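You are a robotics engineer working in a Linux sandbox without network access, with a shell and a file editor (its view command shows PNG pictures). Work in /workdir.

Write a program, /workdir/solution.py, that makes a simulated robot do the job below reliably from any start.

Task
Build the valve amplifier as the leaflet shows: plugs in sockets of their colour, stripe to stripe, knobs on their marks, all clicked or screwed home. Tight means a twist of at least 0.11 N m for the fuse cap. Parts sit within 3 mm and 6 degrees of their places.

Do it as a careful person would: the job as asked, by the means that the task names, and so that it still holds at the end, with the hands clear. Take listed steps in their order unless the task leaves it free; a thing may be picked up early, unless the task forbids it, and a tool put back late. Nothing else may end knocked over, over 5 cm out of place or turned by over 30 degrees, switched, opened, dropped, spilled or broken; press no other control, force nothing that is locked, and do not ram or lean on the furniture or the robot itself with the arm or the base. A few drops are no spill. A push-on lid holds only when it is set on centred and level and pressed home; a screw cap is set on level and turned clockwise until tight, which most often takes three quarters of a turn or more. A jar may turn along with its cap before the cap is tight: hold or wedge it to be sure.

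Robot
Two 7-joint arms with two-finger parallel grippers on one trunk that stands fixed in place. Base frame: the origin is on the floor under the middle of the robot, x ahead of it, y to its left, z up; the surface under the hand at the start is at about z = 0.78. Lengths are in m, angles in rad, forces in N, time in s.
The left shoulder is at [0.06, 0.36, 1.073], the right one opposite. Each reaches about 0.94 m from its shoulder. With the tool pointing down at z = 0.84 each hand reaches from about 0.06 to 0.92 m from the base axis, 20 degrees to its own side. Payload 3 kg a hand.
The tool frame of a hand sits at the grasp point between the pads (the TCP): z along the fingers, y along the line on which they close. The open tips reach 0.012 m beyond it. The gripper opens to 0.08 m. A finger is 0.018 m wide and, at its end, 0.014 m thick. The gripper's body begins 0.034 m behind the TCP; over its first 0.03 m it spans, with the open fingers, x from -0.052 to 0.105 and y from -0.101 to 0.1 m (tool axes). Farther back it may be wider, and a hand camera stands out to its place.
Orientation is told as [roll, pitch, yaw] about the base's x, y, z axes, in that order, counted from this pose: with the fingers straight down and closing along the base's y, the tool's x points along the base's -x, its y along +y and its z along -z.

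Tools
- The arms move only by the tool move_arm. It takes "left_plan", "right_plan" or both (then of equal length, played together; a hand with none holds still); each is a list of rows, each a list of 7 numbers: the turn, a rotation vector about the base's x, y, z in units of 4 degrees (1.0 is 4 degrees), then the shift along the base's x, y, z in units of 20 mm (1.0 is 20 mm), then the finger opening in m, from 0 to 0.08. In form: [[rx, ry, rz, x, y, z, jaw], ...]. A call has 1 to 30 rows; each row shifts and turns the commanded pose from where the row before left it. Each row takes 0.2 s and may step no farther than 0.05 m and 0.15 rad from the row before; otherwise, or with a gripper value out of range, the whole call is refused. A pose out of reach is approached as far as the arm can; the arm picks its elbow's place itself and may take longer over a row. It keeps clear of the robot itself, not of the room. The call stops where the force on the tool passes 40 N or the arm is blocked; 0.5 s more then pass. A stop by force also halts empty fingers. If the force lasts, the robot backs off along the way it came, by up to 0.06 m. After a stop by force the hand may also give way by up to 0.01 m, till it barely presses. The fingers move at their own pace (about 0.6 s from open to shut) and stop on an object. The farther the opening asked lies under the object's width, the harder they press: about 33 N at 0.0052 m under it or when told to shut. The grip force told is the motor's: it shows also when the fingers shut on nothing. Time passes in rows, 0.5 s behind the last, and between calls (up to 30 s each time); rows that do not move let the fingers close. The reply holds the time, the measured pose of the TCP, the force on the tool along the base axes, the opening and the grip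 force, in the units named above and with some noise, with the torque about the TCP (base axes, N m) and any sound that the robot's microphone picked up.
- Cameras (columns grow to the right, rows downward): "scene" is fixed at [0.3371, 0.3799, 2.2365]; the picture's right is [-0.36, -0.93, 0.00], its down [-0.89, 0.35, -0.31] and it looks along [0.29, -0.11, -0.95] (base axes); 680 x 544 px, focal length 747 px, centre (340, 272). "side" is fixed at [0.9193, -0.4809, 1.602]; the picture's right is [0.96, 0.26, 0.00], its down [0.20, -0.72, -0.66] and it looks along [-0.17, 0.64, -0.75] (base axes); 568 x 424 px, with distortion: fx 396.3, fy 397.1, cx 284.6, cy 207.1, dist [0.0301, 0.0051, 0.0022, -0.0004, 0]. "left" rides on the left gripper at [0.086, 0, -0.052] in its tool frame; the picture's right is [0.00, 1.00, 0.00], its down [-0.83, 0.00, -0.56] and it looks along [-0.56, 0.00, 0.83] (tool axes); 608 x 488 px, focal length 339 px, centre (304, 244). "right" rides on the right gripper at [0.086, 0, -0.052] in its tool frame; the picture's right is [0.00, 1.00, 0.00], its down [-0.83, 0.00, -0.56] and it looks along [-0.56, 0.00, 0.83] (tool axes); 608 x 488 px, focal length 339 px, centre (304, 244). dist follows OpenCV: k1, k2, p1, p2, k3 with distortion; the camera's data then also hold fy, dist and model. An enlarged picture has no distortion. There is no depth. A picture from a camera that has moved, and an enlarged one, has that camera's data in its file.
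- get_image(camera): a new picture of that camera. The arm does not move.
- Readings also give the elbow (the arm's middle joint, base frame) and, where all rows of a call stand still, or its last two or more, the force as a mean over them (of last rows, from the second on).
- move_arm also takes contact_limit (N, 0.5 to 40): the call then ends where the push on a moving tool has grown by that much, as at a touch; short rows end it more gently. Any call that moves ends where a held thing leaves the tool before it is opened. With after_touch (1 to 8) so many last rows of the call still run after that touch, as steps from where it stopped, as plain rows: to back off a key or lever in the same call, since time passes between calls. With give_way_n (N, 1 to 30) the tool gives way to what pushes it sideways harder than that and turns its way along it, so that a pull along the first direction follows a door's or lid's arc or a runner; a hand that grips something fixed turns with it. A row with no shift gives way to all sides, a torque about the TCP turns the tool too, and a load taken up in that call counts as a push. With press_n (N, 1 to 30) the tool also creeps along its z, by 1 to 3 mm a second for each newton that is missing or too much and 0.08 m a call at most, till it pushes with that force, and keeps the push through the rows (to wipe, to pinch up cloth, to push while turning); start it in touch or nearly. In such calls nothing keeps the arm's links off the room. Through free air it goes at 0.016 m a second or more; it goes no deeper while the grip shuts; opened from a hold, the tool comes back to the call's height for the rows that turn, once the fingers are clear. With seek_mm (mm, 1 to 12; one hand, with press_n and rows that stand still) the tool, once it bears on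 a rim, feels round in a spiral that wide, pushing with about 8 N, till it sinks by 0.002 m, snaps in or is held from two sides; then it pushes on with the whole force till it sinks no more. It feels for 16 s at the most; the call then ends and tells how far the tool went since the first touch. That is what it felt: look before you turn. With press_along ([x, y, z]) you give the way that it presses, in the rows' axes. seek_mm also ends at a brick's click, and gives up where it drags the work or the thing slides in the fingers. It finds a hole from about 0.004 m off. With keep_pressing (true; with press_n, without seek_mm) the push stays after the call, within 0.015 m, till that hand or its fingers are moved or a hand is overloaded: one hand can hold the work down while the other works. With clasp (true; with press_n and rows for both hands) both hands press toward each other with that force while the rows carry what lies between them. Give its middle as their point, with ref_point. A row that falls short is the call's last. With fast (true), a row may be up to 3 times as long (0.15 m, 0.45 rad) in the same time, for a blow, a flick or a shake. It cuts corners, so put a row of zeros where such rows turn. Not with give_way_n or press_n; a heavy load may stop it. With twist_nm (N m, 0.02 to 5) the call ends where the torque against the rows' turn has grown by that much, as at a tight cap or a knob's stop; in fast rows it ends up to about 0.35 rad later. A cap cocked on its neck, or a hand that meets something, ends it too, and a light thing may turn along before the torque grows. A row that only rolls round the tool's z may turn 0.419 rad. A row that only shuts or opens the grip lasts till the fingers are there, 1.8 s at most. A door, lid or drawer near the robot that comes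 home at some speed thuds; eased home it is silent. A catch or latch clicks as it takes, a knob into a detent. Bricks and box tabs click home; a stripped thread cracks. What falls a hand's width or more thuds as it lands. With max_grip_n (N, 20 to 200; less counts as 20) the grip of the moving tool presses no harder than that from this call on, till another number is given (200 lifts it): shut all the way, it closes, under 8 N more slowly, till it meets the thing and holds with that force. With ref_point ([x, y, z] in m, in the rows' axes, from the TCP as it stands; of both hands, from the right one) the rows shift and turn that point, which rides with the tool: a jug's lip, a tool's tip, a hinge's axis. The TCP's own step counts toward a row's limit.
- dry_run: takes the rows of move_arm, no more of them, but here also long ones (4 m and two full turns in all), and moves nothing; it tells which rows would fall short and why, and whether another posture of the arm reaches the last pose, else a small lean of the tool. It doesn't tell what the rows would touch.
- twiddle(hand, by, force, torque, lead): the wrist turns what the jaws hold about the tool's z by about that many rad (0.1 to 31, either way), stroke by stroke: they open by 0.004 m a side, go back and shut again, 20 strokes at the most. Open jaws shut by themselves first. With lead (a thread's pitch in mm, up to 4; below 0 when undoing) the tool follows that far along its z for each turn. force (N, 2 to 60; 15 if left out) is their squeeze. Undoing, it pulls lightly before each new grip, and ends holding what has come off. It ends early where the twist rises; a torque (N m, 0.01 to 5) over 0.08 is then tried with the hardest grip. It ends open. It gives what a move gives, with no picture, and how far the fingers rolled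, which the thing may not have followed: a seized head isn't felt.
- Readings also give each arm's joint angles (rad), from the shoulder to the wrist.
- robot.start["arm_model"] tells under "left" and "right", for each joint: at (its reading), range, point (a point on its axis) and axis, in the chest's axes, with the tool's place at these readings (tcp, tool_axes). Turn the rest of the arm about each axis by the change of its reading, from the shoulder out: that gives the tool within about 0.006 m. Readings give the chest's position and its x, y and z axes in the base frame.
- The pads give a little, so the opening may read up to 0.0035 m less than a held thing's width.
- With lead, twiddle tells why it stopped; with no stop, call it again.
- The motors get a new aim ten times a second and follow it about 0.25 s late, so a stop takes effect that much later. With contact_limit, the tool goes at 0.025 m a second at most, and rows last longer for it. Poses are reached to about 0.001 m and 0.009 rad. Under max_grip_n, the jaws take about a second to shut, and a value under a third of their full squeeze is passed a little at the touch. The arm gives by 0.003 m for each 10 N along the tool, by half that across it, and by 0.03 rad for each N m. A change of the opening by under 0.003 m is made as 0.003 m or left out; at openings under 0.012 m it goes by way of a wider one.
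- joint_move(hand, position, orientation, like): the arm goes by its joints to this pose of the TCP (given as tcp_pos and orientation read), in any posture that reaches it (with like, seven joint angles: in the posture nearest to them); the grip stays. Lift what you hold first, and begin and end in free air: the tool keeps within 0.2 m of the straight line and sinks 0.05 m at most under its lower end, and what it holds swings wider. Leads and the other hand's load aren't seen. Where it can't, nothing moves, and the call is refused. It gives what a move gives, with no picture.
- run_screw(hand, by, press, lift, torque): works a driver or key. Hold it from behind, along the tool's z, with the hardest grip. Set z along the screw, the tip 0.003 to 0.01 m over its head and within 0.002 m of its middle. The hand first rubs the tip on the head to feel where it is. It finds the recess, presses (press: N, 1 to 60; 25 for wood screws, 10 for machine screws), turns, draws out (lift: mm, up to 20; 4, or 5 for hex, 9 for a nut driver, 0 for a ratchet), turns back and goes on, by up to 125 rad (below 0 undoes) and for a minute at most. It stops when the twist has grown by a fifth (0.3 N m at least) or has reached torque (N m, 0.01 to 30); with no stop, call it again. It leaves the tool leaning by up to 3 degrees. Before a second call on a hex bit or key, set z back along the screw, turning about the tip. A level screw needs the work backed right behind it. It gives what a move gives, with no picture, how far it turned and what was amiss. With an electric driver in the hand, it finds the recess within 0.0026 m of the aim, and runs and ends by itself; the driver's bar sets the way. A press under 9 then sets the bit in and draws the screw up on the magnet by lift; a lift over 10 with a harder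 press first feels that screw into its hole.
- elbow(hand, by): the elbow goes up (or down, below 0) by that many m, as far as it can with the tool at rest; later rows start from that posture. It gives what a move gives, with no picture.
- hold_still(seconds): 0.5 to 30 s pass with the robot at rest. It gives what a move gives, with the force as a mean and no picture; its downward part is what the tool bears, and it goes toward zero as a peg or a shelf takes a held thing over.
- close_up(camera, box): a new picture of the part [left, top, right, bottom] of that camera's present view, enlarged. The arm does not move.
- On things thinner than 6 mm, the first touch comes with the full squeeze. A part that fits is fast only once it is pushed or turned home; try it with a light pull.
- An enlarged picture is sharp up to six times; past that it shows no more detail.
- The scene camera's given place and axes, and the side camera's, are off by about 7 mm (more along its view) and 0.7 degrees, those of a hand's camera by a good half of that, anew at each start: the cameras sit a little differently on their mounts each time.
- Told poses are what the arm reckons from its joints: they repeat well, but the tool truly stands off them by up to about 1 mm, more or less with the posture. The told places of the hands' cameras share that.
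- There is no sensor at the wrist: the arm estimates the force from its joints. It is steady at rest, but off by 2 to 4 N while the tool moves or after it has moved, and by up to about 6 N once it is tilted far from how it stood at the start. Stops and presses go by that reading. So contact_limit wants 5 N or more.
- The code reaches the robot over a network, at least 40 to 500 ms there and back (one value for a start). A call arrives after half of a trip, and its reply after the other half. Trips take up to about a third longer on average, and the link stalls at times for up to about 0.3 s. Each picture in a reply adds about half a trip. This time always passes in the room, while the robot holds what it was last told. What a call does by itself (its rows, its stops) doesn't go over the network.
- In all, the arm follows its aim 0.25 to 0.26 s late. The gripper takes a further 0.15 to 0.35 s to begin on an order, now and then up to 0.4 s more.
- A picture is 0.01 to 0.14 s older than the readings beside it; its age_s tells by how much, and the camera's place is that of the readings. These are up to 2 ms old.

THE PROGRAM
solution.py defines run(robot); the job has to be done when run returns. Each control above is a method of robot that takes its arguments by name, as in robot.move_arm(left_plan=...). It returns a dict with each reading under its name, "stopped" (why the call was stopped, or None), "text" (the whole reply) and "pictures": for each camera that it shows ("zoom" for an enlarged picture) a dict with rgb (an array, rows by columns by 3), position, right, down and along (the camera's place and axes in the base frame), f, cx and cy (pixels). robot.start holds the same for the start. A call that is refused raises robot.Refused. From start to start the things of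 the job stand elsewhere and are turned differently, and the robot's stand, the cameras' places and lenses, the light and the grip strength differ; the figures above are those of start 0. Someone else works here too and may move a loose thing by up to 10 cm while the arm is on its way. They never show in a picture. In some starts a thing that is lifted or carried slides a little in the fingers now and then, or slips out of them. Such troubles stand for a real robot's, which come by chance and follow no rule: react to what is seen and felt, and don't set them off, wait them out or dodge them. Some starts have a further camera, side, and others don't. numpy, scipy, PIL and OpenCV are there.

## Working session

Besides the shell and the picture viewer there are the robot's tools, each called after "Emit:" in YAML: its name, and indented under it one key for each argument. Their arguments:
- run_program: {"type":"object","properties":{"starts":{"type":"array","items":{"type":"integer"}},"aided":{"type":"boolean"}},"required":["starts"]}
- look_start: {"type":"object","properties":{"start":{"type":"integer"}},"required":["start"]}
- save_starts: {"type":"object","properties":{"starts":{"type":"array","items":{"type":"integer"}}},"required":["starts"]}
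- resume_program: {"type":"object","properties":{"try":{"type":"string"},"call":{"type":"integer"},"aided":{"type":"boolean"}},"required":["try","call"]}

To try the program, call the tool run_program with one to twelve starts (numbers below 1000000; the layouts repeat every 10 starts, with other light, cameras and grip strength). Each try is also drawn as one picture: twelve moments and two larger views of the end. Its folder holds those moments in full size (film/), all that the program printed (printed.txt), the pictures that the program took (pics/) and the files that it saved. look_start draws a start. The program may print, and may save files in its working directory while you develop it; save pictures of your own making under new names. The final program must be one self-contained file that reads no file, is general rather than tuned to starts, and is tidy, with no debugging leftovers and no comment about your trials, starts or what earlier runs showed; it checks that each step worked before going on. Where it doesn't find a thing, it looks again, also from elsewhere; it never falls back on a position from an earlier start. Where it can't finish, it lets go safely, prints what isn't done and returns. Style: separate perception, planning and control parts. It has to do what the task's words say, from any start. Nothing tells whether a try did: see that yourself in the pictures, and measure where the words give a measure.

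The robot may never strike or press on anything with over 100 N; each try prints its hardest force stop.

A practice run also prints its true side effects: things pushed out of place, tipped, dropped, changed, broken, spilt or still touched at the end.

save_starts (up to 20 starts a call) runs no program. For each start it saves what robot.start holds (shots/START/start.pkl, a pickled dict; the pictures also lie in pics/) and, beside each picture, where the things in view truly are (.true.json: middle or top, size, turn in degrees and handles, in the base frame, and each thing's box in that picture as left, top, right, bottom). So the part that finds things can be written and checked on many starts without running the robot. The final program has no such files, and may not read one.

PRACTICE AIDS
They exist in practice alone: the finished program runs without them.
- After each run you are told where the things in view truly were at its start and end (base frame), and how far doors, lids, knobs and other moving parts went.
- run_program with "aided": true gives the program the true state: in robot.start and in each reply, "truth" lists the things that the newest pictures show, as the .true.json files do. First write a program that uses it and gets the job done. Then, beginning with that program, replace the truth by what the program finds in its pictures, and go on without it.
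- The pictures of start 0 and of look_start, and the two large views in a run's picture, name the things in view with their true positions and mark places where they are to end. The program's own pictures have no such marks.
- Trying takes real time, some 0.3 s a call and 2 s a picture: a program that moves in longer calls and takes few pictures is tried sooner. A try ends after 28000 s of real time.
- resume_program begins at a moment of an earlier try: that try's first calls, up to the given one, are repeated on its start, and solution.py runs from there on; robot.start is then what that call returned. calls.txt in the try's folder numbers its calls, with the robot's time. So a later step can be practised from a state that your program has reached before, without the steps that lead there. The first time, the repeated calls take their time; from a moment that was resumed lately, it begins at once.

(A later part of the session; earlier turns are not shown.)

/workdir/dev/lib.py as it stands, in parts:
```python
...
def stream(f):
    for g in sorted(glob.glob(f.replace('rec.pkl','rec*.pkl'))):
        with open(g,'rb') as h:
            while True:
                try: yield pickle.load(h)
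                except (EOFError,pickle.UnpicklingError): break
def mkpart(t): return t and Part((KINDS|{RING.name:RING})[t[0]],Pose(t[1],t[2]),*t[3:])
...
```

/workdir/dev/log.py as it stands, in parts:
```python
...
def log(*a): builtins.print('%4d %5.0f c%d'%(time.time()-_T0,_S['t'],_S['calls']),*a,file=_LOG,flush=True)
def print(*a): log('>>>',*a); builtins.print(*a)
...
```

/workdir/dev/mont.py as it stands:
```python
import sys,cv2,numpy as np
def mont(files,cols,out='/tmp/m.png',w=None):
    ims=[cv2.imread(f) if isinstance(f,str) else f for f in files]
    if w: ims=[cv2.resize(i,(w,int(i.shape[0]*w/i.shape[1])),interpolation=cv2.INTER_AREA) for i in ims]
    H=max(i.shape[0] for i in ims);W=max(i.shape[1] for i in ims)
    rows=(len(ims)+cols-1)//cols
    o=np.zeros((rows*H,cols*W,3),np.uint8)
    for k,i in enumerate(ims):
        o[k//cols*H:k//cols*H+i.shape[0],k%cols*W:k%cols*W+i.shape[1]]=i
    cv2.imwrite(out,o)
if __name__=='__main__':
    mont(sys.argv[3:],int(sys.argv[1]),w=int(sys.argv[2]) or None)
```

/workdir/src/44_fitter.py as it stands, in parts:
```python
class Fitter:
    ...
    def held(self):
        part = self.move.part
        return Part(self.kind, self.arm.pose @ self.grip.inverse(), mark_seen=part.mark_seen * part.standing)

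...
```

View /workdir/runs/028_start55/film.png

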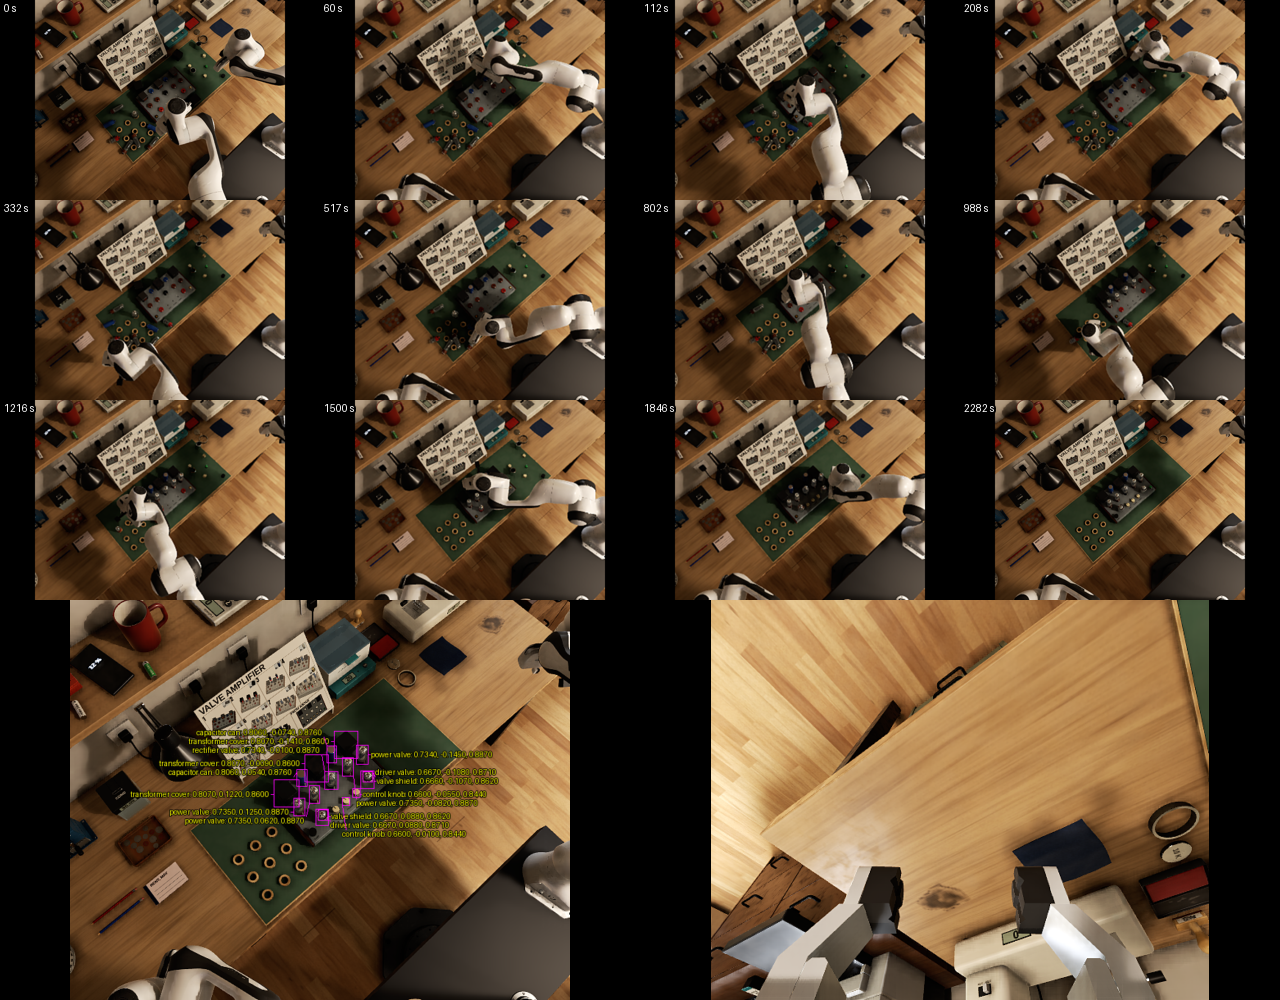

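```bash
cd /workdir && cat dev/show.py; awk '/== step driver/{f=1} f' runs/028_start55/log.txt | cut -c1-180 | grep -v -E "search|surveyed" | awk 'NR<=22 || (NR>32 && NR<=41)'; sed -n '/could not be reached/,+8p' runs/028_start55/log.txt | cut -c1-170
```

```text
from lib import *
# show.py run n n n ... : draw recorded views with prior (cyan) and fit (magenta)
run=sys.argv[1]; want=[int(x) for x in sys.argv[2:]]; ims=[]
for r in stream(f'/workdir/runs/{run}/rec.pkl'):
    if r['n'] in want:
        ps=[mkpart(t) for t in r['parts']]
        for d in r['views']:
            v=mkview(d)
            items=[(q.kind,q.pose,(255,255,0) if i==0 and r['what']!='survey' else (255,0,255)) for i,q in enumerate(ps) if q and (r['what']!='survey' or q.score>.33)]
            ims.append(label(draw(v,items,g=float(os.environ.get('G',.5))),'#%d %s %s'%(r['n'],r['what'],' '.join('%.2f'%q.score for q in ps[:2] if q))))
            if os.environ.get('RAW'): ims.append(gam(v.rgb,float(os.environ.get('G',.5))))
    if r['n']>=max(want): break
cols=int(os.environ.get('C',min(len(ims),4 if len(ims)>6 else 3))); w=min(608,1600//cols); ims=[cv2.resize(i,(w,w*488//608),interpolation=cv2.INTER_AREA) for i in ims]
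ims+=[0*ims[0]]*(-len(ims)%cols)
cv2.imwrite('/tmp/m.png',np.vstack([np.hstack(ims[i:i+cols]) for i in range(0,len(ims),cols)]))
1392  1247 c706 == step driver valve [] MB 559
1393  1247 c706 plan 1s valve shield [ 0.733 -0.26   0.815] right -> 0 tilt 1/0 cost 0.6 grip [ 0.  0. 49.]
1409  1264 c712 examine #100 2 OK from s0.53 valve shield [ 0.732 -0.261  0.816] s0.48 M 1.00 ERR [ 0.5 -0.8  0.1] lean 0/0
1410  1264 c712 plan 1s valve shield [ 0.732 -0.261  0.816] right -> 0 tilt 0/0 cost 0.6 grip [ 0.  0. 49.]
1413  1267 c714   confirm #101 True d0.9/-0.0 s0.63 M valve shield ERR [ 0.5 -0.8  0.1] lean 0/0
1417  1272 c717   lower False [ 0.3 -0.1 -0.5] [-0.   0.2  0. ] [-2.1  0.3 -0.4] 0.0556
1420  1274 c718   taken 0.0371 0.038 29.2
1430  1279 c720   held #102 s0.12/0.35 d [-1.2  0.4  3.5] [ 0.1 -1.7  0. ] M ERR [-2.4  0.7  2.4] lean 2/0 prior ERR [-0.4  0.3 -1.1] lean 0/0
1443  1287 c724   lower True [ 0.5 -0.1 13.6] [-0.1 -0.  -0.1] [-2.7 -0.1 -0.5] 0.0371
1450  1290 c726   held #103 s0.22/0.18 d [-0.5  0.1  0.2] [ 0.   0.5 -0. ] M ERR [-1.9 -0.1  3.4] lean 0/2 prior ERR [-1.7 -0.2  3.2] lean 0/2
1465  1296 c729   lower True [ 0.3 -0.4 13.8] [-0.  -0.1 -0.1] [-1.9 -0.3  0. ] 0.0371
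1470  1299 c731   held #104 s0.17/0.18 d [-0.4 -0.1  0.1] [-0.1  0.5  0. ] M ERR [-1.8  0.5  2.7] lean 0/2 prior ERR [-1.6  0.5  2.6] lean 0/2
1481  1305 c734   lower True [-0.2 -0.  32.7] [-0.1 -0.3 -0.1] [-2.5 -0.9 -0.3] 0.0371
1486  1307 c736   held #105 s0.13/0.13 d [-0.  -0.1 -0. ] [-0.1  0.3  0. ] M ERR [-2.6  0.1  3. ] lean 0/2 prior ERR [-2.7  0.2  3.1] lean 0/2
1500  1314 c739   lower True [ 0.3 -0.7  3.2] [-0.1 -0.2 -0.1] [-2.3 -0.5 -0.5] 0.0371
1507  1317 c741   held #106 s0.13/0.13 d [ 0.1  0.1 -0.2] [-0.  -0.3 -0. ] M ERR [-2.3 -0.2  2.8] lean 1/1 prior ERR [-2.3 -0.2  2.9] lean 0/1
1518  1323 c744   lower True [ 0.6  0.2 32.4] [ 0.3  0.1 -0.1] [-2.2 -0.7 -0.4] 0.0371
1523  1326 c746   held #107 s0.17/0.16 d [ 0.  -0.1 -0. ] [0.  0.1 0. ] M ERR [-2.1  0.7  2.5] lean 0/2 prior ERR [-2.2  0.7  2.5] lean 0/2
1537  1332 c750   lower True [ 0.7  0.2 32.7] [-0.2 -0.3 -0.1] [-1.7 -0.3 -0.3] 0.0371
1542  1334 c752   held #108 s0.21/0.16 d [-0.2 -0.   0.2] [-0.1  0.   0. ] M ERR [-2.   0.6  2.5] lean 0/2 prior ERR [-1.8  0.5  2.4] lean 0/2
1554  1340 c755   lower True [ 1.2 -0.4 32.2] [-0.2  0.1 -0. ] [-0.7  0.5 -0.4] 0.0371
1567  1347 c758   held #109 s0.26/0.42 d [ 0.1  0.9 -1.5] [-1.  -0.2  0. ] M ERR [ 0.2 -1.5  1.4] lean 0/1 prior ERR [ 0.2 -2.8  2.9] lean 1/1
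1688  1458 c827   held #115 s0.20/0.16 d [-0.8 -0.1  0.1] [-0.1  0.8  0. ] M ERR [-2.5 -0.1  2.8] lean 1/3 prior ERR [-2.1 -0.   2.7] lean 0/3
1696  1464 c830   lower True [-0.1  0.5 31.8] [ 0.  -0.1  0.1] [-2.4 -0.9 -0.5] 0.0385
1700  1466 c832   held #116 s0.30/0.32 d [-0.1 -0.   0.4] [ 0. -0.  0.] M ERR [-2.5 -0.7  3.4] lean 0/2 prior ERR [-2.3 -0.6  3. ] lean 0/2
1710  1472 c835   lower True [-0.6  0.1 32.5] [ 0.  -0.2  0.1] [-2.6 -1.3 -0.6] 0.0385
1714  1474 c837   held #117 s0.24/0.13 d [-0.5 -0.1  0.6] [-0.1  0.3  0. ] M ERR [-2.1 -0.9  2.6] lean 0/2 prior ERR [-1.8 -0.8  2. ] lean 0/2
1721  1480 c840   lower True [ 0.7  0.4 33.5] [-0.   0.1  0.1] [-1.4  0.1 -0.6] 0.0385
1725  1482 c842   held #118 s0.27/0.16 d [ 0.1  0.1 -0.5] [ 0.1 -0.2 -0. ] M ERR [-2.6 -0.7  2.8] lean 0/2 prior ERR [-2.6 -0.8  3.3] lean 0/2
1730  1487 c844   held #119 s0.25/0.45 d [ 0.3  1.  -1.9] [-1.4  0.1  0. ] M ERR [ 0.3 -1.3  1.4] lean 1/2 prior ERR [-0.1 -2.9  3.3] lean 1/2
1735  1490 c847   lower True [-0.   0.1  1.4] [ 0.2  0.1 -0. ] [-1.8 -1.  -0.2] 0.0385
 270   266 c138 >>> Setback: the transformer cover could not be reached.
 344   335 c184 search #14 20 81 21s
 356   358 c188 examine #15 2 OK from s0.42 power valve [0.631 0.403 0.804] s0.52 ERR [ 0.5 -0.7  0.6] lean 90/91
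 356   358 c188 search #16 20 0 0s
 356   358 c188 surveyed: missing [] rings 9
 358   358 c188 plan 1s transformer cover [0.9   0.091 0.814] left -> mat tilt 38/40 cost 12.7 grip [-12.   1.  54.]
 363   366 c192 examine #17 2 OK from s0.56 transformer cover [0.9   0.09  0.814] s0.78 M 1.00 ERR [-0.1  0.1  0.1] lean 0/0 yaw -0.2
 365   366 c192 plan 2s transformer cover [0.9   0.09  0.814] left -> mat tilt 26/26 cost 8.5 grip [22. -1. 49.]
 368   371 c194   confirm #18 True d0.4/0.3 s0.69 M transformer cover ERR [-0.1  0.1  0.1] lean 0/0 yaw -0.2
```

```bash
cd /workdir && cat src/24_fit.py
```

```text
# ---- Fitting a part's outline to the edges in some views -----------------------------

VIEW_ERROR = 0.5 * MM       # how far one view may be off against the others


@dataclass
class Edges:
    """Points of an outline and, across each, the offsets and strengths of the nearest edges."""
    points: np.ndarray
    normals: np.ndarray
    weights: np.ndarray
    offsets: np.ndarray
    strengths: np.ndarray

    @staticmethod
    def joined(several):
        return Edges(*(np.concatenate(column) for column in zip(*(vars(some).values() for some in several))))


def strongest(points, normals, weights, ticks, response, strength):
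    before, at, after = response[:, :-2], response[:, 1:-1], response[:, 2:]
    strengths = (at > before) * (at >= after) * strength[:, 1:-1]
    offsets = ticks[1:-1] + (ticks[1] - ticks[0]) * peak_offset(before, at, after)
    best = np.argsort(-strengths, axis=1)[:, :4]
    return Edges(points, normals, weights, *(np.take_along_axis(a, best, axis=1) for a in (offsets, strengths)))


def find_edges(view, kind, pose, reach, space):
    """Sharp changes of tone near the part's edges."""
    eye, pixel = view.camera.p, view.pixel_size(pose.p)
    points, tangents = kind.shape.outline(pose.inverse().apply(eye), np.clip(kind.shape.radius / 5, 2 * MM, 4 * MM))
    seen = view.shows(pose.apply(points), space)
    points, tangents = pose.apply(points[seen]), tangents[seen] @ pose.R.T
    rays = unit(points - eye)
    across = np.cross(rays, tangents)
    normals, step = unit(across), max(0.15 * MM, 0.6 * pixel)
    ticks = np.arange(-round(reach / step) - 4, round(reach / step) + 5) * step
    beside = np.linspace(-1, 1, 5)[:, None, None] * max(1 * MM, 1.8 * pixel) * np.cross(normals, rays)
    profiles = view.sample(view.tones, (points + beside)[:, :, None] + ticks[:, None] * normals[:, None]).mean(axis=0)
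    contrast = np.linalg.norm(ndimage.gaussian_filter1d(profiles, 1.2, axis=1, order=1), axis=2)
    noise = 0.006 + 0.75 * (np.quantile(contrast, 0.3) if contrast.size else 0)
    strength = np.maximum(contrast - noise, 0) / (contrast + noise)
    return strongest(points, normals, np.linalg.norm(across, axis=1), ticks, contrast, strength)


def looks_of(kind, pose):
    """A lying shield mirrors the ceiling all along; one that stands shows only its upper rim."""
    if kind is SHIELD and pose.lean > 30 * DEG:
        return [("metal", SHIELD_FOOT if pose.lean > 150 * DEG else kind.shape)]
    return kind.looks


def unhidden(view, kind, pose, solid, points, space):
    """Which points of one of a part's coloured solids the view shows."""
    seen, back = view.shows(points, space), pose.inverse()
    for other in [other for _, other in looks_of(kind, pose)] + [CAN_TOP] * (kind is CAPACITOR):
        if other is not solid:
            seen &= exposed(other, back.apply(points), back.apply(view.camera.p))
    return seen


def silhouette(view, solid, pose):
    """Points round a convex solid as the view shows it, and the directions that lead out of it."""
    corners = pose.apply(solid.hull)
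    corners = corners[cv2.convexHull(view.project(corners).astype(np.float32), returnPoints=False)[:, 0]]
    sides = np.roll(corners, -1, axis=0) - corners
    across = np.cross(unit(corners - view.camera.p), sides)
    marks = np.concatenate([[0], np.cumsum(np.linalg.norm(across, axis=1))])
    places = np.interp(inner_ticks(0, marks[-1], 4 * MM), marks, np.arange(len(marks)))
    side = places.astype(int)
    points = corners[side] + (places - side)[:, None] * sides[side]
    return points, unit(across[side]) * np.sign(dot(across[side], points - corners.mean(axis=0)))[:, None]


def find_borders(view, kind, pose, reach, space):
    """Where the colours of the part's materials end, near their silhouettes."""
    ticks, found = np.arange(-reach - 6 * MM, reach + 6 * MM, 1 * MM), []
    for material, solid in looks_of(kind, pose):
        points, normals = silhouette(view, solid, pose)
        seen = unhidden(view, kind, pose, solid, points, space)
        points, normals = points[seen], normals[seen]
        profiles = view.sample(view.likeness(material), points[:, None] + ticks[:, None] * normals[:, None]) / 255
        drop = np.maximum(-6 * ndimage.gaussian_filter1d(profiles, 2.4, axis=1, order=1), 0)
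        found.append(strongest(points, normals, np.ones(len(points)), ticks, drop, drop))
    return Edges.joined(found)


def snap_to_edges(slopes, edges, starts, pull, widths):
    """Moves each start to where the outline lies on the most edges, and returns the best one.

    The unknowns are in units of their expected errors and drawn toward pull; slopes tells how
    far each one moves each point across the outline. Also returns each point's support.
    """
    slopes, offsets, strengths, x = (a.astype(np.float32) for a in (slopes, edges.offsets, edges.strengths, starts))
    for width in widths:
        kernel = strengths * np.exp(-0.5 * np.minimum(((offsets - (x @ slopes.T)[..., None]) / width) ** 2, 30))
        support, targets = kernel.max(axis=2), offsets[np.arange(len(offsets)), kernel.argmax(axis=2)]
        weighted = slopes.T * (0.5 * support * edges.weights / width ** 2)[:, None]
        x = np.linalg.solve(weighted @ slopes + np.eye(len(pull)), weighted @ targets[..., None] + pull[:, None])[..., 0]
        x = x.astype(np.float32)
    best = np.argmax(support @ edges.weights - ((x - pull) ** 2).sum(axis=1))
    return x[best].astype(float), support[best]


def fit_outline(kind, pose, views, spread, space=None):
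    """The pose near this one at which the part fits the views best, and the share of its outline found.

    The columns of spread are the expected errors, each a shift and a turn about the part's middle.
    """
    random, count = np.random.default_rng(0), spread.shape[1]
    doubt = max(np.linalg.norm(spread[:3], axis=0).max(), 0.7 * kind.size * np.linalg.norm(spread[3:], axis=0).max())
    fine = max(0.25 * MM, 0.55 * np.median([view.pixel_size(pose.p) for view in views]))
    stages = [(find_borders, 3 * doubt, 2 * MM, 30), (find_borders, 8 * MM, 1.5 * MM, 8)] if doubt > 4.5 * MM else []
    stages += [(find_edges, np.clip(2.5 * doubt, 3 * MM, 7 * MM), fine, 50), (find_edges, 2.5 * MM, fine, 10),
               (find_edges, 2 * MM, fine, 1)]
    moved, score = np.zeros(count), 0.0
    for find, reach, width, tries in stages:
        found = [find(view, kind, pose, reach, space) for view in views]
        edges, middle = Edges.joined(found), pose.apply(kind.middle)
        if len(edges.points) < 12:
            score = 0.0
            continue
        slopes = np.hstack([edges.normals, np.cross(edges.points - middle, edges.normals)]) @ spread
        slips = block_diag(*[some.normals @ view.camera.R[:, :2] for some, view in zip(found, views)])
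        pull = np.concatenate([-moved, np.zeros(slips.shape[1])])
        starts = random.normal(size=(tries, len(pull))) * np.linspace(0, 0.5 * reach / doubt, tries)[:, None]
        widths = np.geomspace(max(reach / 5, 2 * width), width, 5).repeat(2)
        x, support = snap_to_edges(np.hstack([slopes, VIEW_ERROR * slips]), edges, starts, pull, widths.tolist())
        change = spread @ x[:count]
        pose, moved = pose.turned(change[3:], middle).shifted(change[:3]), moved + x[:count]
        score = support @ edges.weights / (edges.weights.sum() + 5)
    return pose, score


def colour_merit(likenesses, strictness):
    """From pairs of the likeness inside and round a part, one pair for each of its materials."""
    contrasts = [np.maximum(inside * (inside - strictness * around), 0.04 * inside) for inside, around in likenesses]
    return np.prod(contrasts, axis=0) ** (1 / len(contrasts))


@cache
def core_points(solid):
    """Points well inside a solid; a hollow one is too thin to keep off its skin."""
    points = np.random.default_rng(0).uniform(solid.hull.min(axis=0), solid.hull.max(axis=0), (1500, 3))
    return points[solid.holds(points, 0 if solid.hollow else -1.5 * MM)][:80]


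def colour_score(kind, pose, views, space=None):
    """From 0 to 1, how well the colours in and round the part's silhouettes suit it.

    Shadows look black and the deck looks like glass, so these count for less round a part.
    """
    likenesses = []
    for material, solid in looks_of(kind, pose):
        inside, around = [], []
        for view in views:
            points, normals = silhouette(view, solid, pose)
            for values, some in ((inside, pose.apply(core_points(solid))), (around, points + 4 * MM * normals)):
                values.extend(view.sample(view.likeness(material), some)[unhidden(view, kind, pose, solid, some, space)])
        if len(inside) > 8:
            inside, around = (np.sum(values) / 255 / (len(values) + 5) for values in (inside, around))
            likenesses.append((inside, around * (0.4 if material in ("black", "glass") else 1)))
        elif len(views) > 1:
            return 0.0
    return colour_merit(likenesses, 1.5) if likenesses else 0.0


def spigot_score(pose, views, space):
    """How blue it is where a capacitor's spigot would stick out."""
    points = np.array([(x, y, -6) for x in (-2, 0, 2) for y in (-2, 0, 2)]) * MM
    values = []
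    for view in views:
        seen = exposed(CAN, points, pose.inverse().apply(view.camera.p)) & view.shows(pose.apply(points), space)
        values.extend(view.sample(view.likeness("blue"), pose.apply(points))[seen] / 255)
    return np.sum(values) / (len(values) + 3)


def end_for_end(pose, solid):
    return pose @ Pose((solid.bottom + solid.top) * UP, rot_y(np.pi))


def lookalikes(kind, pose, rough):
    """The pose and others in which the part looks much the same."""
    if kind is COVER:
        return [pose @ Pose(R=rot_z(turn * DEG)) for turn in ((0, 45, 90, 135) if rough else (0, 90))]
    if kind is CAPACITOR and pose.lean > 30 * DEG:
        return [pose, end_for_end(pose, CAN)]
    return [pose]


def tumbles(kind, pose):
    """The ways in which a part about as high as it is wide may rest with its middle at the same place."""
    if kind is COVER:
        faces = [np.eye(3), rot_y(np.pi), *rot_z(np.arange(4) * np.pi / 2) @ rot_y(np.pi / 2)]
        axes = [pose.R @ face @ rot_z(turn) for face in faces for turn in (0, np.pi / 2)]
    else:
        axes = [np.eye(3), rot_y(np.pi), *rot_z(np.arange(8) * np.pi / 4) @ rot_y(np.pi / 2)]
    return [Pose(pose.apply(kind.middle), R) @ Pose(-kind.middle) for R in axes]


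def fit_part(kind, pose, views, spread, space=None):
    pose, outline = fit_outline(kind, pose, views, spread, space)
    if kind is CAPACITOR:
        outline *= 0.9 + 0.25 * spigot_score(pose, views, space)
    colour = colour_score(kind, pose, views, space)
    if kind is COVER:       # its flat faces may mirror a light, and nothing else has its shape
        colour = max(colour, outline - 0.3)
    return Part(kind, pose, np.sqrt(outline * colour))


def fit_likeliest(kind, poses, views, spread, space):
    return max((fit_part(kind, pose, views, spread, space) for pose in poses), key=lambda part: part.score)


def freedom(level, vertical, lean, turn):
    return np.diag([level, level, vertical, lean, lean, turn])


def registered(kind, pose, view, space):
    """The pose, shifted across the line of sight to where this one view has the part."""
    return fit_outline(kind, pose, [view], np.vstack([view.camera.R[:, :2], np.zeros((3, 2))]) * MM, space)[0]


def rim_relief(pose, view, space):
    """How much the tone varies across the rim at a shield's top. Its true top is ridged, its foot is flat."""
    radii, outward = np.arange(16.5, 19.1, 0.125) * MM, heading(np.arange(360) * DEG)
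    points = registered(SHIELD, pose, view, space).apply(outward[:, None] * radii[:, None] + SHIELD.shape.top * UP)
    tones = ndimage.uniform_filter1d(view.sample(view.tones[..., 0], points), 9, axis=0, mode="wrap")
    ranges = np.ptp(np.lib.stride_tricks.sliding_window_view(tones, 10, axis=1), axis=2).min(axis=1)
    return np.median([0, *ranges[view.shows(points[:, len(radii) // 2], space)]])


def face_blueness(pose, view, space):
    """How blue the face at a capacitor's top is. Its true top is bare metal."""
    points = pose.apply(np.concatenate([r * MM * heading(np.arange(20) * 18 * DEG) for r in (3, 7, 11)]) + CAN.top * UP)
    colours = view.sample(cv2.blur(view.rgb, (5, 5)), points[view.shows(points, space)]) / view.white
    return np.median([0.1, *shade(colours)[:, 2]])


def face_depth(pose, view, space):
    """How much darker it is just inside the rim at a cover's top than on that rim. Its true top is closed."""
    pose, outward = registered(COVER, pose, view, space), heading(np.arange(48) * 7.5 * DEG)
    rim = outward / np.max(abs(outward[:, :2]) / (COVER_BOX.high[:2] - 3 * MM), axis=1)[:, None] + COVER_BOX.top * UP
    inside, on = (view.sample(view.tones[..., 0], pose.apply(rim + side * 1.6 * MM * outward)) for side in (-1, 1))
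    return np.median([0, *abs(on - inside)[view.shows(pose.apply(rim), space)]])


def ribbing(pose, view, space):
    """How much more ribbed the upper half of a fuse cap looks than the lower one. Its true ribs are at the top."""
    pose = registered(FUSE_CAP, pose, view, space)
    outward = heading(bearing(pose.inverse().apply(view.camera.p)) + np.arange(-55, 56) * DEG)
    roughness = []
    for middle in (15, 5):
        points = pose.apply(12.5 * MM * outward + np.linspace(middle - 3, middle + 3, 25)[:, None, None] * MM * UP)
        tones = view.sample(view.tones[..., 0], points).mean(axis=0)
        ripples = abs(tones - ndimage.median_filter(tones, 13))[view.shows(points[12], space)]
        roughness.append(np.sum(ripples) / (len(ripples) + 1) + 0.002)
    return np.log(roughness[0] / roughness[1])


def top_likeness(kind, pose, view, space):
    """Toward 2 if what the pose takes for a part's top looks like it, toward -2 if it looks like the foot."""
    if kind is SHIELD:
        return np.clip((rim_relief(pose, view, space) - 0.032) / 0.015, -1, 2)
    if kind is COVER:
        return np.clip((0.17 - face_depth(pose, view, space)) / 0.15, -2, 1)
    if kind is FUSE_CAP:
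        return np.clip(1.5 * ribbing(pose, view, space), -2, 2)
    return np.clip((0.1 - face_blueness(pose, view, space)) / 0.25, -2, 2)


def read_mark(kind, pose, view, space=None):
    """How far a stripe or pointer is turned from where the pose has it, and how clearly it shows."""
    pose = registered(kind, pose, view, space)
    turns = np.arange(-180, 180) * DEG
    z, r = np.linspace(*kind.mark.ends, 9).T[:, :, None]
    brightness = kind.mark.contrast * np.log((cv2.blur(view.rgb, (3, 3)) / view.white).min(axis=2) + 10).astype(np.float32)

    def strip(offset):
        outward = heading(turns + kind.mark.bearing + offset / r)
        points = pose.apply(r[..., None] * outward + z[..., None] * UP)
        seen = view.shows(points[4], space)
        if kind.plug:
            seen &= outward[4] @ unit(pose.inverse().apply(view.camera.p) * [1, 1, 0]) > 0.35
        return np.where(seen, view.sample(brightness, points), np.nan)

    middle = np.mean([strip(offset) for offset in np.linspace(-0.4, 0.4, 5) * kind.mark.width], axis=0)
    beside = np.maximum(*[strip(side * (kind.mark.width / 2 + 1.5 * MM)) for side in (-1, 1)])
    response = np.nan_to_num(np.sort(middle - beside, axis=0)[3])
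    peak = np.argmax(response)
    near = np.arange(-12, 13)
    weights = np.maximum(response[(peak + near) % 360] - response[peak] / 2, 0) + 1e-9
    turn = turns[peak] + np.average(near, weights=weights) * DEG
    if kind.mark is POINTER:
        turn += pointer_skew(pose @ Pose(R=rot_z(turn)), view, brightness)
    return turn, response[peak]


def pointer_skew(pose, view, darkness):
    """The angle of a pointer's edges to the x axis of the pose. It does not depend on where the knob's middle is."""
    step = 0.05 * MM
    along, across = np.arange(4 * MM, 9.6 * MM, 4 * step), np.arange(-2.5 * MM, 2.5 * MM, step)
    points = grid(across, along, POINTER.ends[:1, 0])[:, [1, 0, 2]]
    patch = view.sample(darkness, pose.apply(points)).reshape(len(along), -1)
    slopes = ndimage.gaussian_filter1d(np.exp(-patch), 2.5, axis=1, order=1)
    near, far = np.triu_indices(len(along), len(along) // 2)
    skews = []
    for side in (-1, 1):
        weights = np.maximum(side * slopes - 0.5 * np.max(side * slopes, axis=1, keepdims=True), 1e-9)
        edge = weights @ across / weights.sum(axis=1)
        skews.extend((edge[far] - edge[near]) / (along[far] - along[near]))
    return np.arctan(np.median(skews))
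```

```bash
cd /workdir/dev && RAW=1 C=4 python show.py 028_start55 102 109 12 13 && cp /tmp/m.png /tmp/m1.png; grep -h -E "held" ../runs/02[578]*/log.txt | wc -l; grep -B12 "examine #12 " ../runs/028_start55/log.txt | head -3 | cut -c1-150; head -12 ../runs/028_start55/log.txt | cut -c1-150
```

```text
535
 197   186 c102   lower True [ 0.7 -0.1  0.3] [ 0.  -0.1 -0. ] [-0.7 -1.   0.5] 0.058
 201   190 c106   SEATED #7 True d1.0/-0.0 s0.69 M transformer cover ERR [-0.8 -0.8  0.1] lean 0/0 yaw 0.0
 204   190 c106 plan 3s transformer cover [ 0.901 -0.272  0.813] right -> 0 tilt 19/20 cost 1.4 grip [-15.   0.  43.]
  20    25 c17 calib left [-0.2 -1.  -3.4  2.1  2.2 -6.5] [ 0.7342 -0.0098  0.8341] 0.0001 [1.01 1.03 0.96]
  47    60 c37 calib right [ 1.9  5.1 -3.9 -7.4 -1.6  1. ] [ 0.7342 -0.0098  0.8341] 0.0001 [1.11 1.03 0.85]
 131   112 c80 search #1 20 62 42s
 155   145 c86 examine #2 3 OK from s0.38 transformer cover [0.871 0.094 0.81 ] s0.39 M 1.00 
 155   145 c86 search #3 20 0 0s
 155   145 c86 surveyed: missing [] rings 9
 159   145 c86 plan 4s transformer cover [ 0.573 -0.129  0.812] right -> 1 tilt 9/10 cost 0.8 grip [-0. -1. 43.]
 172   164 c91 examine #4 2 OK from s0.59 transformer cover [ 0.573 -0.129  0.814] s0.69 M 1.00 ERR [0.4 0.1 0.1] lean 0/0 yaw 0.2
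 175   164 c91 plan 3s transformer cover [ 0.573 -0.129  0.814] right -> 1 tilt 10/10 cost 0.8 grip [-0. -1. 43.]
 178   169 c93   confirm #5 True d0.5/0.0 s0.50 M transformer cover ERR [0.4 0.1 0.1] lean 0/0 yaw 0.2
 181   174 c96   lower False [ 0.1  0.  -0.4] [-0.1  0.1 -0. ] [-1.5 -0.3  0.6] 0.0751
 183   176 c97   taken 0.058 0.057 29.0
```

View /tmp/m1.png

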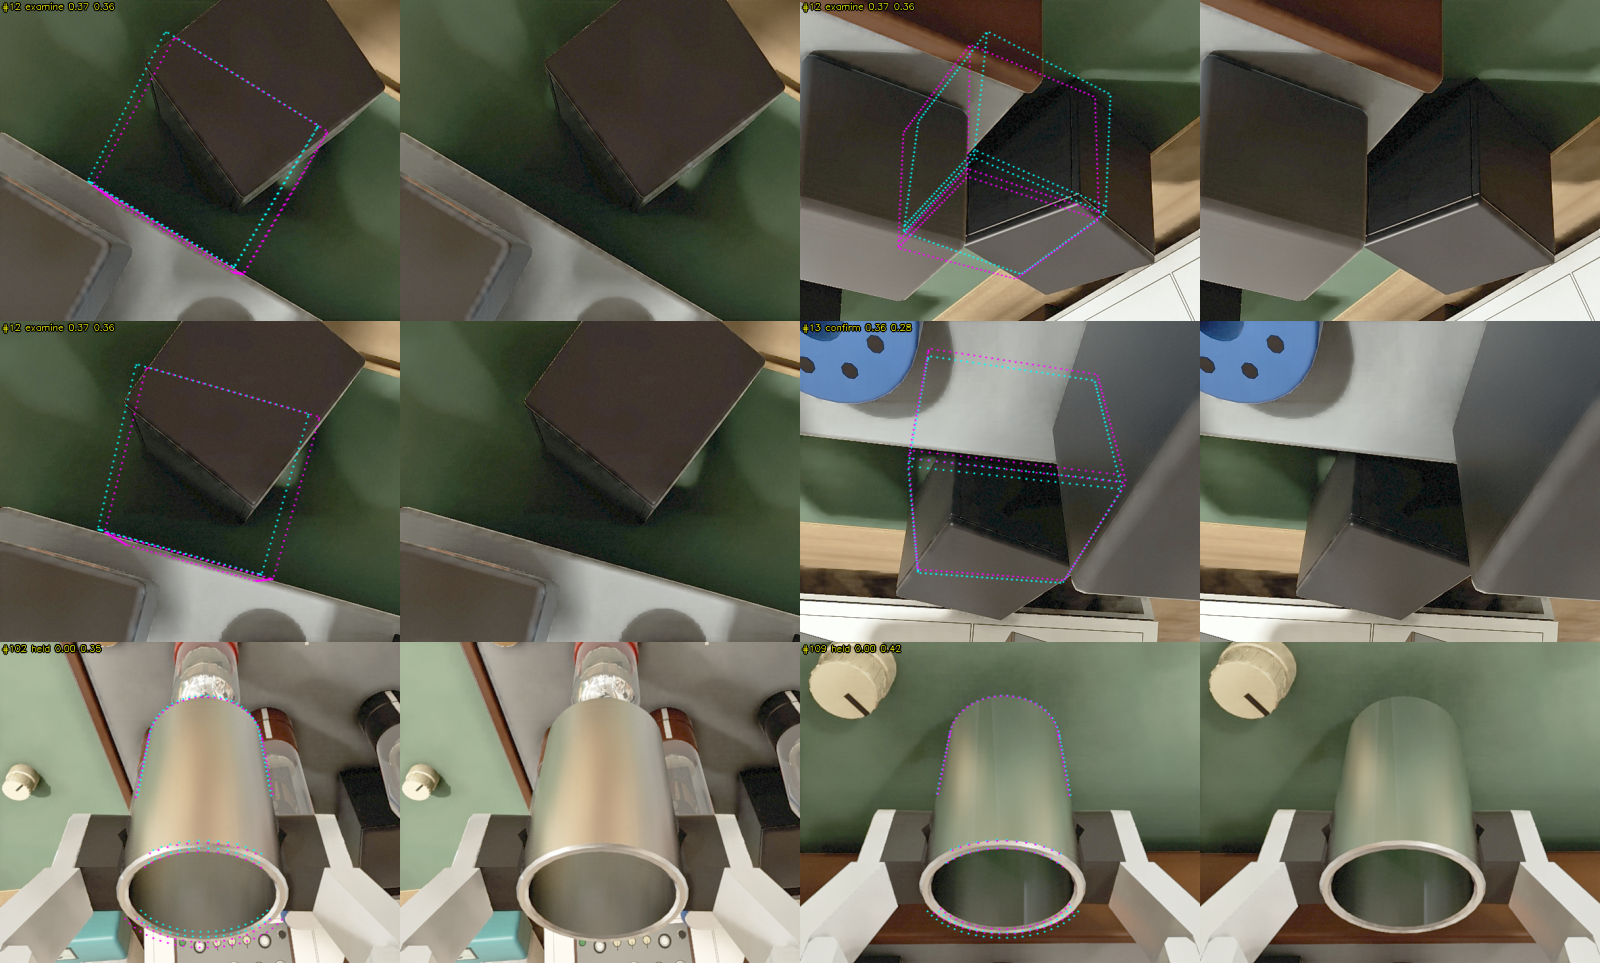

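```bash
cd /workdir/dev && python - <<'E'
import re,glob,collections,numpy as np
D=collections.defaultdict(list)
for f in glob.glob('/workdir/runs/02[2578]*/log.txt'):
    for l in open(f):
        m=re.search(r'examine (#\d+) (\d) (OK|REJECT) from s(\S+) (\D+) \[(.*?)\] s(\S+)(.*)',l)
        if m and m[3]=='OK':
            e=re.search(r'ERR \[(.*?)\]',m[8]); e=np.linalg.norm([float(x) for x in e[1].split()]) if e else np.nan
            D[m[5]].append((float(m[7]),e,f[14:25]+m[1]))
for k,v in D.items():
    s=np.array([a[0] for a in v]); e=np.array([a[1] for a in v])
    print(k,len(v),'good pct',np.percentile(s[~(e>2.2)],[1,5,25,50]).round(2),'low:',[(a,round(float(b),1),c) for a,b,c in sorted(v) if a<.45 or b>2.2])
E
cat > t_held.py <<'E'
from lib import *
out=[]
for f in sorted(glob.glob('/workdir/runs/%s/log.txt'%sys.argv[1])):
    for r in stream(f.replace('log.txt','rec.pkl')):
        if r['what']=='held':
            q=mkpart(r['parts'][0]); T=[t for t in r['truth'] or [] if t['name']==q.kind.name and np.linalg.norm(q.middle-t['centre'])<.025]
            out.append((f[14:25]+'#%d'%r['n'],r['views'][0],r['parts'],T and T[0]))
pickle.dump(out,open('/tmp/held.pkl','wb')); print(len(out),out[0][3])
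E
python t_held.py '02[2578]*'; cat ../src/20_view.py | sed -n 1,150p
```

```text
power valve 335 good pct [0.37 0.42 0.48 0.52] low: [(0.35, 0.7, '028_start56#92'), (0.37, 0.7, '028_start56#101'), (0.37, 1.0, '028_start51#63'), (0.37, 1.5, '027_start44#45'), (0.37, 1.9, '028_start57#92'), (0.37, 1.9, '028_start57#105'), (0.38, 0.9, '028_start56#69'), (0.39, 1.1, '025_start48#150'), (0.39, 1.3, '027_start44#64'), (0.39, 1.8, '028_start57#81'), (0.4, 0.5, '027_start46#92'), (0.4, 0.8, '028_start51#71'), (0.4, 0.9, '028_start51#79'), (0.4, 1.2, '028_start51#55'), (0.42, 1.0, '025_start48#120'), (0.42, 1.1, '028_start55#73'), (0.42, 1.3, '022_start30#77'), (0.42, 1.4, '022_start34#87'), (0.42, 1.9, '028_start57#96'), (0.43, 0.8, '028_start56#83'), (0.43, 0.9, '028_start51#4'), (0.43, 1.0, '025_start48#122'), (0.43, 1.7, '027_start40#47'), (0.43, 1.9, '027_start40#63'), (0.43, 2.1, '025_start42#81'), (0.44, 0.7, '025_start41#99'), (0.44, 0.8, '025_start41#34'), (0.44, 0.9, '025_start41#83'), (0.44, 1.3, '022_start31#27'), (0.44, 1.9, '025_start41#78'), (0.47, 2.5, '027_start49#70'), (0.49, 2.2, '027_start40#75'), (0.49, 2.3, '028_start56#89'), (0.49, 2.7, '027_start46#80'), (0.5, 2.3, '022_start39#60'), (0.51, 2.2, '028_start57#93'), (0.51, 2.8, '022_start39#3'), (0.52, 2.2, '025_start43#19'), (0.52, 2.3, '022_start36#55'), (0.52, 2.8, '022_start39#92'), (0.53, 2.3, '028_start57#2'), (0.53, 2.4, '028_start57#15'), (0.53, 2.4, '027_start49#62'), (0.53, 2.7, '027_start49#67'), (0.53, 2.7, '027_start49#75'), (0.53, 2.8, '027_start40#52'), (0.54, 2.4, '022_start36#64'), (0.54, 2.8, '022_start39#69'), (0.55, 2.4, '022_start36#97'), (0.55, 2.4, '025_start43#63'), (0.55, 2.5, '025_start43#87'), (0.55, 3.0, '022_start34#94'), (0.56, 2.3, '025_start42#58'), (0.56, 2.7, '028_start50#55'),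 (0.57, 2.3, '025_start42#74'), (0.57, 2.5, '027_start40#43'), (0.58, 2.2, '022_start34#99'), (0.58, 2.3, '025_start42#43'), (0.58, 2.3, '025_start43#88'), (0.58, 2.7, '027_start44#57'), (0.59, 2.4, '028_start50#40'), (0.59, 2.6, '022_start36#89'), (0.59, 3.2, '027_start40#60'), (0.6, 2.5, '022_start36#22'), (0.6, 2.8, '028_start50#62'), (0.61, 2.7, '022_start36#63'), (0.62, 2.4, '022_start36#88'), (0.62, 2.5, '025_start43#70'), (0.63, 3.9, '027_start40#37'), (0.67, 2.3, '025_start42#78')]
transformer cover 105 good pct [0.39 0.46 0.63 0.68] low: [(0.36, nan, '028_start55#12'), (0.39, nan, '028_start55#2'), (0.42, 12.0, '025_start48#31'), (0.47, 10.7, '025_start48#25'), (0.47, 13.3, '025_start48#22'), (0.49, 2.4, '027_start40#11'), (0.51, 2.2, '027_start40#14'), (0.53, 2.3, '027_start40#3'), (0.57, 2.5, '025_start48#28')]
capacitor can 125 good pct [0.4  0.59 0.63 0.66] low: [(0.26, nan, '027_start47#31'), (0.39, nan, '027_start47#67'), (0.71, 2.3, '022_start31#2')]
rectifier valve 72 good pct [0.36 0.45 0.49 0.53] low: [(0.33, 0.9, '027_start46#44'), (0.37, 1.4, '022_start30#68'), (0.42, 1.3, '022_start34#75'), (0.48, 3.0, '027_start40#34'), (0.5, 2.3, '025_start42#39')]
driver valve 191 good pct [0.43 0.48 0.53 0.58] low: [(0.38, 1.0, '027_start49#99'), (0.41, 0.6, '028_start51#98'), (0.44, 1.6, '022_start30#123'), (0.54, 2.2, '025_start42#88'), (0.56, 2.8, '027_start40#86'), (0.59, 2.6, '027_start40#51'), (0.61, 2.6, '027_start40#33'), (0.61, 2.8, '027_start40#59'), (0.61, 3.0, '027_start40#92'), (0.62, 2.6, '027_start40#74'), (0.62, 2.7, '027_start40#79'), (0.62, 3.0, '027_start40#91'), (0.62, 3.2, '027_start40#25'), (0.62, 3.2, '027_start40#67'), (0.64, 3.0, '027_start40#42')]
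valve shield 82 good pct [0.34 0.43 0.47 0.51] low: [(0.33, nan, '022_start36#137'), (0.34, 1.0, '022_start36#160'), (0.41, 0.9, '025_start48#175'), (0.41, 1.4, '027_start40#99'), (0.43, 0.9, '025_start48#179'), (0.44, 0.4, '028_start50#99'), (0.53, 2.5, '027_start40#106')]
control knob 107 good pct [0.55 0.63 0.69 0.77] low: [(0.5, 2.9, '022_start34#8'), (0.5, 8.5, '022_start34#41'), (0.52, 6.8, '022_start34#185'), (0.53, 4.6, '022_start34#156'), (0.56, 4.1, '022_start34#173'), (0.56, 5.6, '022_start34#76'), (0.59, 4.4, '022_start34#72'), (0.59, 4.4, '022_start34#180'), (0.62, 3.5, '022_start34#67')]
pilot jewel 26 good pct [0.65 0.7  0.78 0.8 ] low: []
fuse cap 35 good pct [0.43 0.45 0.5  0.62] low: [(0.42, nan, '022_start31#192')]
stand ring 1 good pct [0.48 0.48 0.48 0.48] low: []
517 {'name': 'transformer cover', 'centre': [0.804, 0.272, 0.928], 'size': [0.054, 0.058, 0.052], 'yaw': -90.0, 'tilt': 0, 'foot_top_z': [0.902, 0.954]}
# ======================================================================================
# Perception
# ======================================================================================

# For each material, how much its hue varies and its usual shades, dark to bright, where the deck is grey.
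MATERIALS = {
    "mat": (0.07, (4, 7, 3), (8, 13, 6), (27, 38, 25), (80, 103, 83)),
    "wood": (0.06, (36, 21, 7), (70, 48, 26), (140, 105, 68), (205, 173, 133)),
    "black": (0.07, (3, 3, 2), (9, 8, 6), (32, 30, 29)),
    "glass": (0.07, (27, 26, 23), (54, 52, 49), (110, 107, 105)),
    "metal": (0.06, (75, 69, 62), (104, 98, 96), (220, 225, 245)),
    "cream": (0.05, (60, 50, 30), (138, 122, 90), (200, 188, 154), (228, 222, 200)),
    "brown": (0.13, (12, 3, 1), (37, 10, 4), (60, 24, 10), (90, 52, 42)),
    "red": (0.15, (30, 3, 2), (85, 10, 6), (144, 34, 26), (180, 75, 68)),
    "blue": (0.13, (4, 6, 16), (10, 24, 55), (41, 61, 110), (85, 102, 150)),
    "green": (0.2, (2, 18, 2), (10, 52, 13), (24, 72, 28), (45, 130, 55))}
SHADE_LOW, SHADE_STEP, SHADE_COUNT = np.array([1.7, -1.6, -1.5]), np.array([0.15, 0.025, 0.03]), (27, 148, 87)


def shade(rgb):
    """Logarithmic brightness, redness and blueness."""
    red, green, blue = np.log(np.moveaxis(rgb, -1, 0) + 6)
    return np.stack([(red + green + blue) / 3, red - green, blue - green], axis=-1)


@cache
def likeness_tables():
    """For each material and shade, from 0 to 255, how likely it is against the likeliest material."""
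    ticks = [low + step * np.arange(count) for low, step, count in zip(SHADE_LOW, SHADE_STEP, SHADE_COUNT)]
    chances = np.zeros((len(MATERIALS), *SHADE_COUNT), np.float32)
    for chance, (variation, *shades) in zip(chances, MATERIALS.values()):
        shades = shade(np.array(shades, float))
        for usual in np.linspace(shades[:-1], shades[1:], 5).reshape(-1, 3):
            hue = variation + 0.03 * max(3.2 - usual[0], 0)
            terms = [((t - u) / w) ** 2 for t, u, w in zip(ticks, usual, (0.35, hue, 1.2 * hue))]
            np.maximum(chance, np.exp(-0.5 * np.minimum(sum(np.ix_(*terms)), 60)), out=chance)
    tables = 255 * (chances / (chances.max(axis=0) + 0.01)) ** 0.7
    return dict(zip(MATERIALS, tables.astype(np.uint8).reshape(len(MATERIALS), -1)))


class View:
    """A picture with its camera. The mount error is a shift and a turn in the camera's axes."""

    def __init__(self, picture, white=np.ones(3), tool=None, opening=None):
        self.rgb = np.ascontiguousarray(picture["rgb"])
        left, _, right = np.linalg.svd(np.column_stack([picture[k] for k in ("right", "down", "along")]))
        self.told = Pose(picture["position"], left @ right)
        self.focal = float(picture["f"])
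        self.centre = np.array([picture["cx"], picture["cy"]], float) - 0.5
        self.size = np.array(self.rgb.shape[1::-1])
        self.white, self.tool, self.opening = white, tool, opening
        self.likenesses = {}
        self.camera = self.told

    def remount(self, error):
        self.camera = self.told @ Pose(error[:3], rotation(error[3:6]))
        return self

    def project(self, points):
        local = (points - self.camera.p) @ self.camera.R
        return local[..., :2] / np.maximum(local[..., 2:], 1e-3) * self.focal + self.centre

    def rays(self, pixels):
        flat = (np.asarray(pixels, float) - self.centre) / self.focal
        return np.concatenate([flat, np.ones_like(flat[..., :1])], axis=-1) @ self.camera.R.T

    def at_height(self, pixels, z):
        rays = self.rays(pixels)
        return self.camera.p + rays * (z - self.camera.p[2]) / np.minimum(rays[..., 2:], -1e-3)

    def pixel_size(self, point):
        return abs((point - self.camera.p) @ self.camera.axis) / self.focal

    def contains(self, points, border=2):
        pixels = self.project(points)
        return np.all((pixels >= border) & (pixels < self.size - 1 - border), axis=-1)

    def sample(self, image, points):
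        return sample(image, self.project(points))

    @cached_property
    def tones(self):
        """Logarithmic brightness and two hues, weighted so that shadows count for little."""
        mix = np.array([[0.33, 0.33, 0.33], [1.5, -1.5, 0.0], [-0.6, -0.6, 1.2]], np.float32)
        return np.log(cv2.GaussianBlur(self.rgb.astype(np.float32), (0, 0), 0.7) + 14) @ mix.T

    @cached_property
    def shades(self):
        """Each pixel's place in the tables of likeness."""
        rgb = self.rgb.astype(np.float32)
        sharp, soft = (cv2.GaussianBlur(rgb, (0, 0), blur) for blur in (0.8, 2.0))
        rgb = np.where(soft.max(axis=2, keepdims=True) < 25, soft, sharp) / self.white.astype(np.float32)
        index = np.rint((shade(rgb) - SHADE_LOW) / SHADE_STEP).astype(np.int32)
        return np.ravel_multi_index(np.moveaxis(index, 2, 0), SHADE_COUNT, mode="clip").astype(np.int32)

    def likeness(self, material):
        if material not in self.likenesses:
            self.likenesses[material] = likeness_tables()[material][self.shades]
        return self.likenesses[material]

    def covered(self, solids, margin):
        """A mask of the pixels that these convex solids cover."""
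        mask = np.zeros(self.rgb.shape[:2], np.uint8)
        for shape, pose in solids:
            points = pose.apply(shape.hull)
            points = points[(points - self.camera.p) @ self.camera.axis > 0.02]
            if len(points) > 2:
                hull = cv2.convexHull(np.rint(self.project(points)).astype(np.int32))
                cv2.fillConvexPoly(mask, hull, 1)
                cv2.polylines(mask, [hull], True, 1, 1 + int(2 * margin / self.pixel_size(points.mean(axis=0))))
        return mask

    @cached_property
    def fingers(self):
        solids = [] if self.tool is None else finger_solids(self.opening)
        return self.covered([(shape, self.tool @ pose) for shape, pose in solids], 2 * MM)

    def shows(self, points, space=None):
        """Which points are in the picture and hidden neither by the fingers nor by what fills the space."""
        seen = self.contains(points, 4) & (self.sample(self.fingers, points) == 0)
        return seen if space is None else seen & space.in_sight(self.camera.p, points)

    def patch(self, image, frame, half, step):
        """The image as it lies on the xy plane of a frame: rows run along x, columns along y."""
        ticks = np.arange(-round(half / step), round(half / step) + 1) * step
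        points = frame.p + ticks[:, None, None] * frame.R[:, 0] + ticks[None, :, None] * frame.R[:, 1]
        return self.sample(image, points)


def sample(image, pixels):
    """Interpolates an image at an array of (column, row) places."""
    shape = pixels.shape[:-1]
    if pixels.size == 0:
        return np.zeros(shape + image.shape[2:], image.dtype)
    grid = np.clip(pixels, -1e4, 1e4).astype(np.float32).reshape(-1, shape[-1] if shape else 1, 2)
    values = cv2.remap(image, grid, None, cv2.INTER_LINEAR, borderMode=cv2.BORDER_REPLICATE)
    return values.reshape(shape + image.shape[2:])


def blobs(mask, least_area):
    """The middles (column, row) and areas of the connected regions of a mask."""
    _, _, stats, middles = cv2.connectedComponentsWithStats(mask.astype(np.uint8))
    return [(m, s[cv2.CC_STAT_AREA]) for m, s in zip(middles[1:], stats[1:]) if s[cv2.CC_STAT_AREA] >= least_area]


def peak_offset(before, at, after):
    """Where the parabola through three equally spaced values peaks."""
    return np.clip(0.5 * (before - after) / np.minimum(before + after - 2 * at, -1e-9), -1, 1)
```

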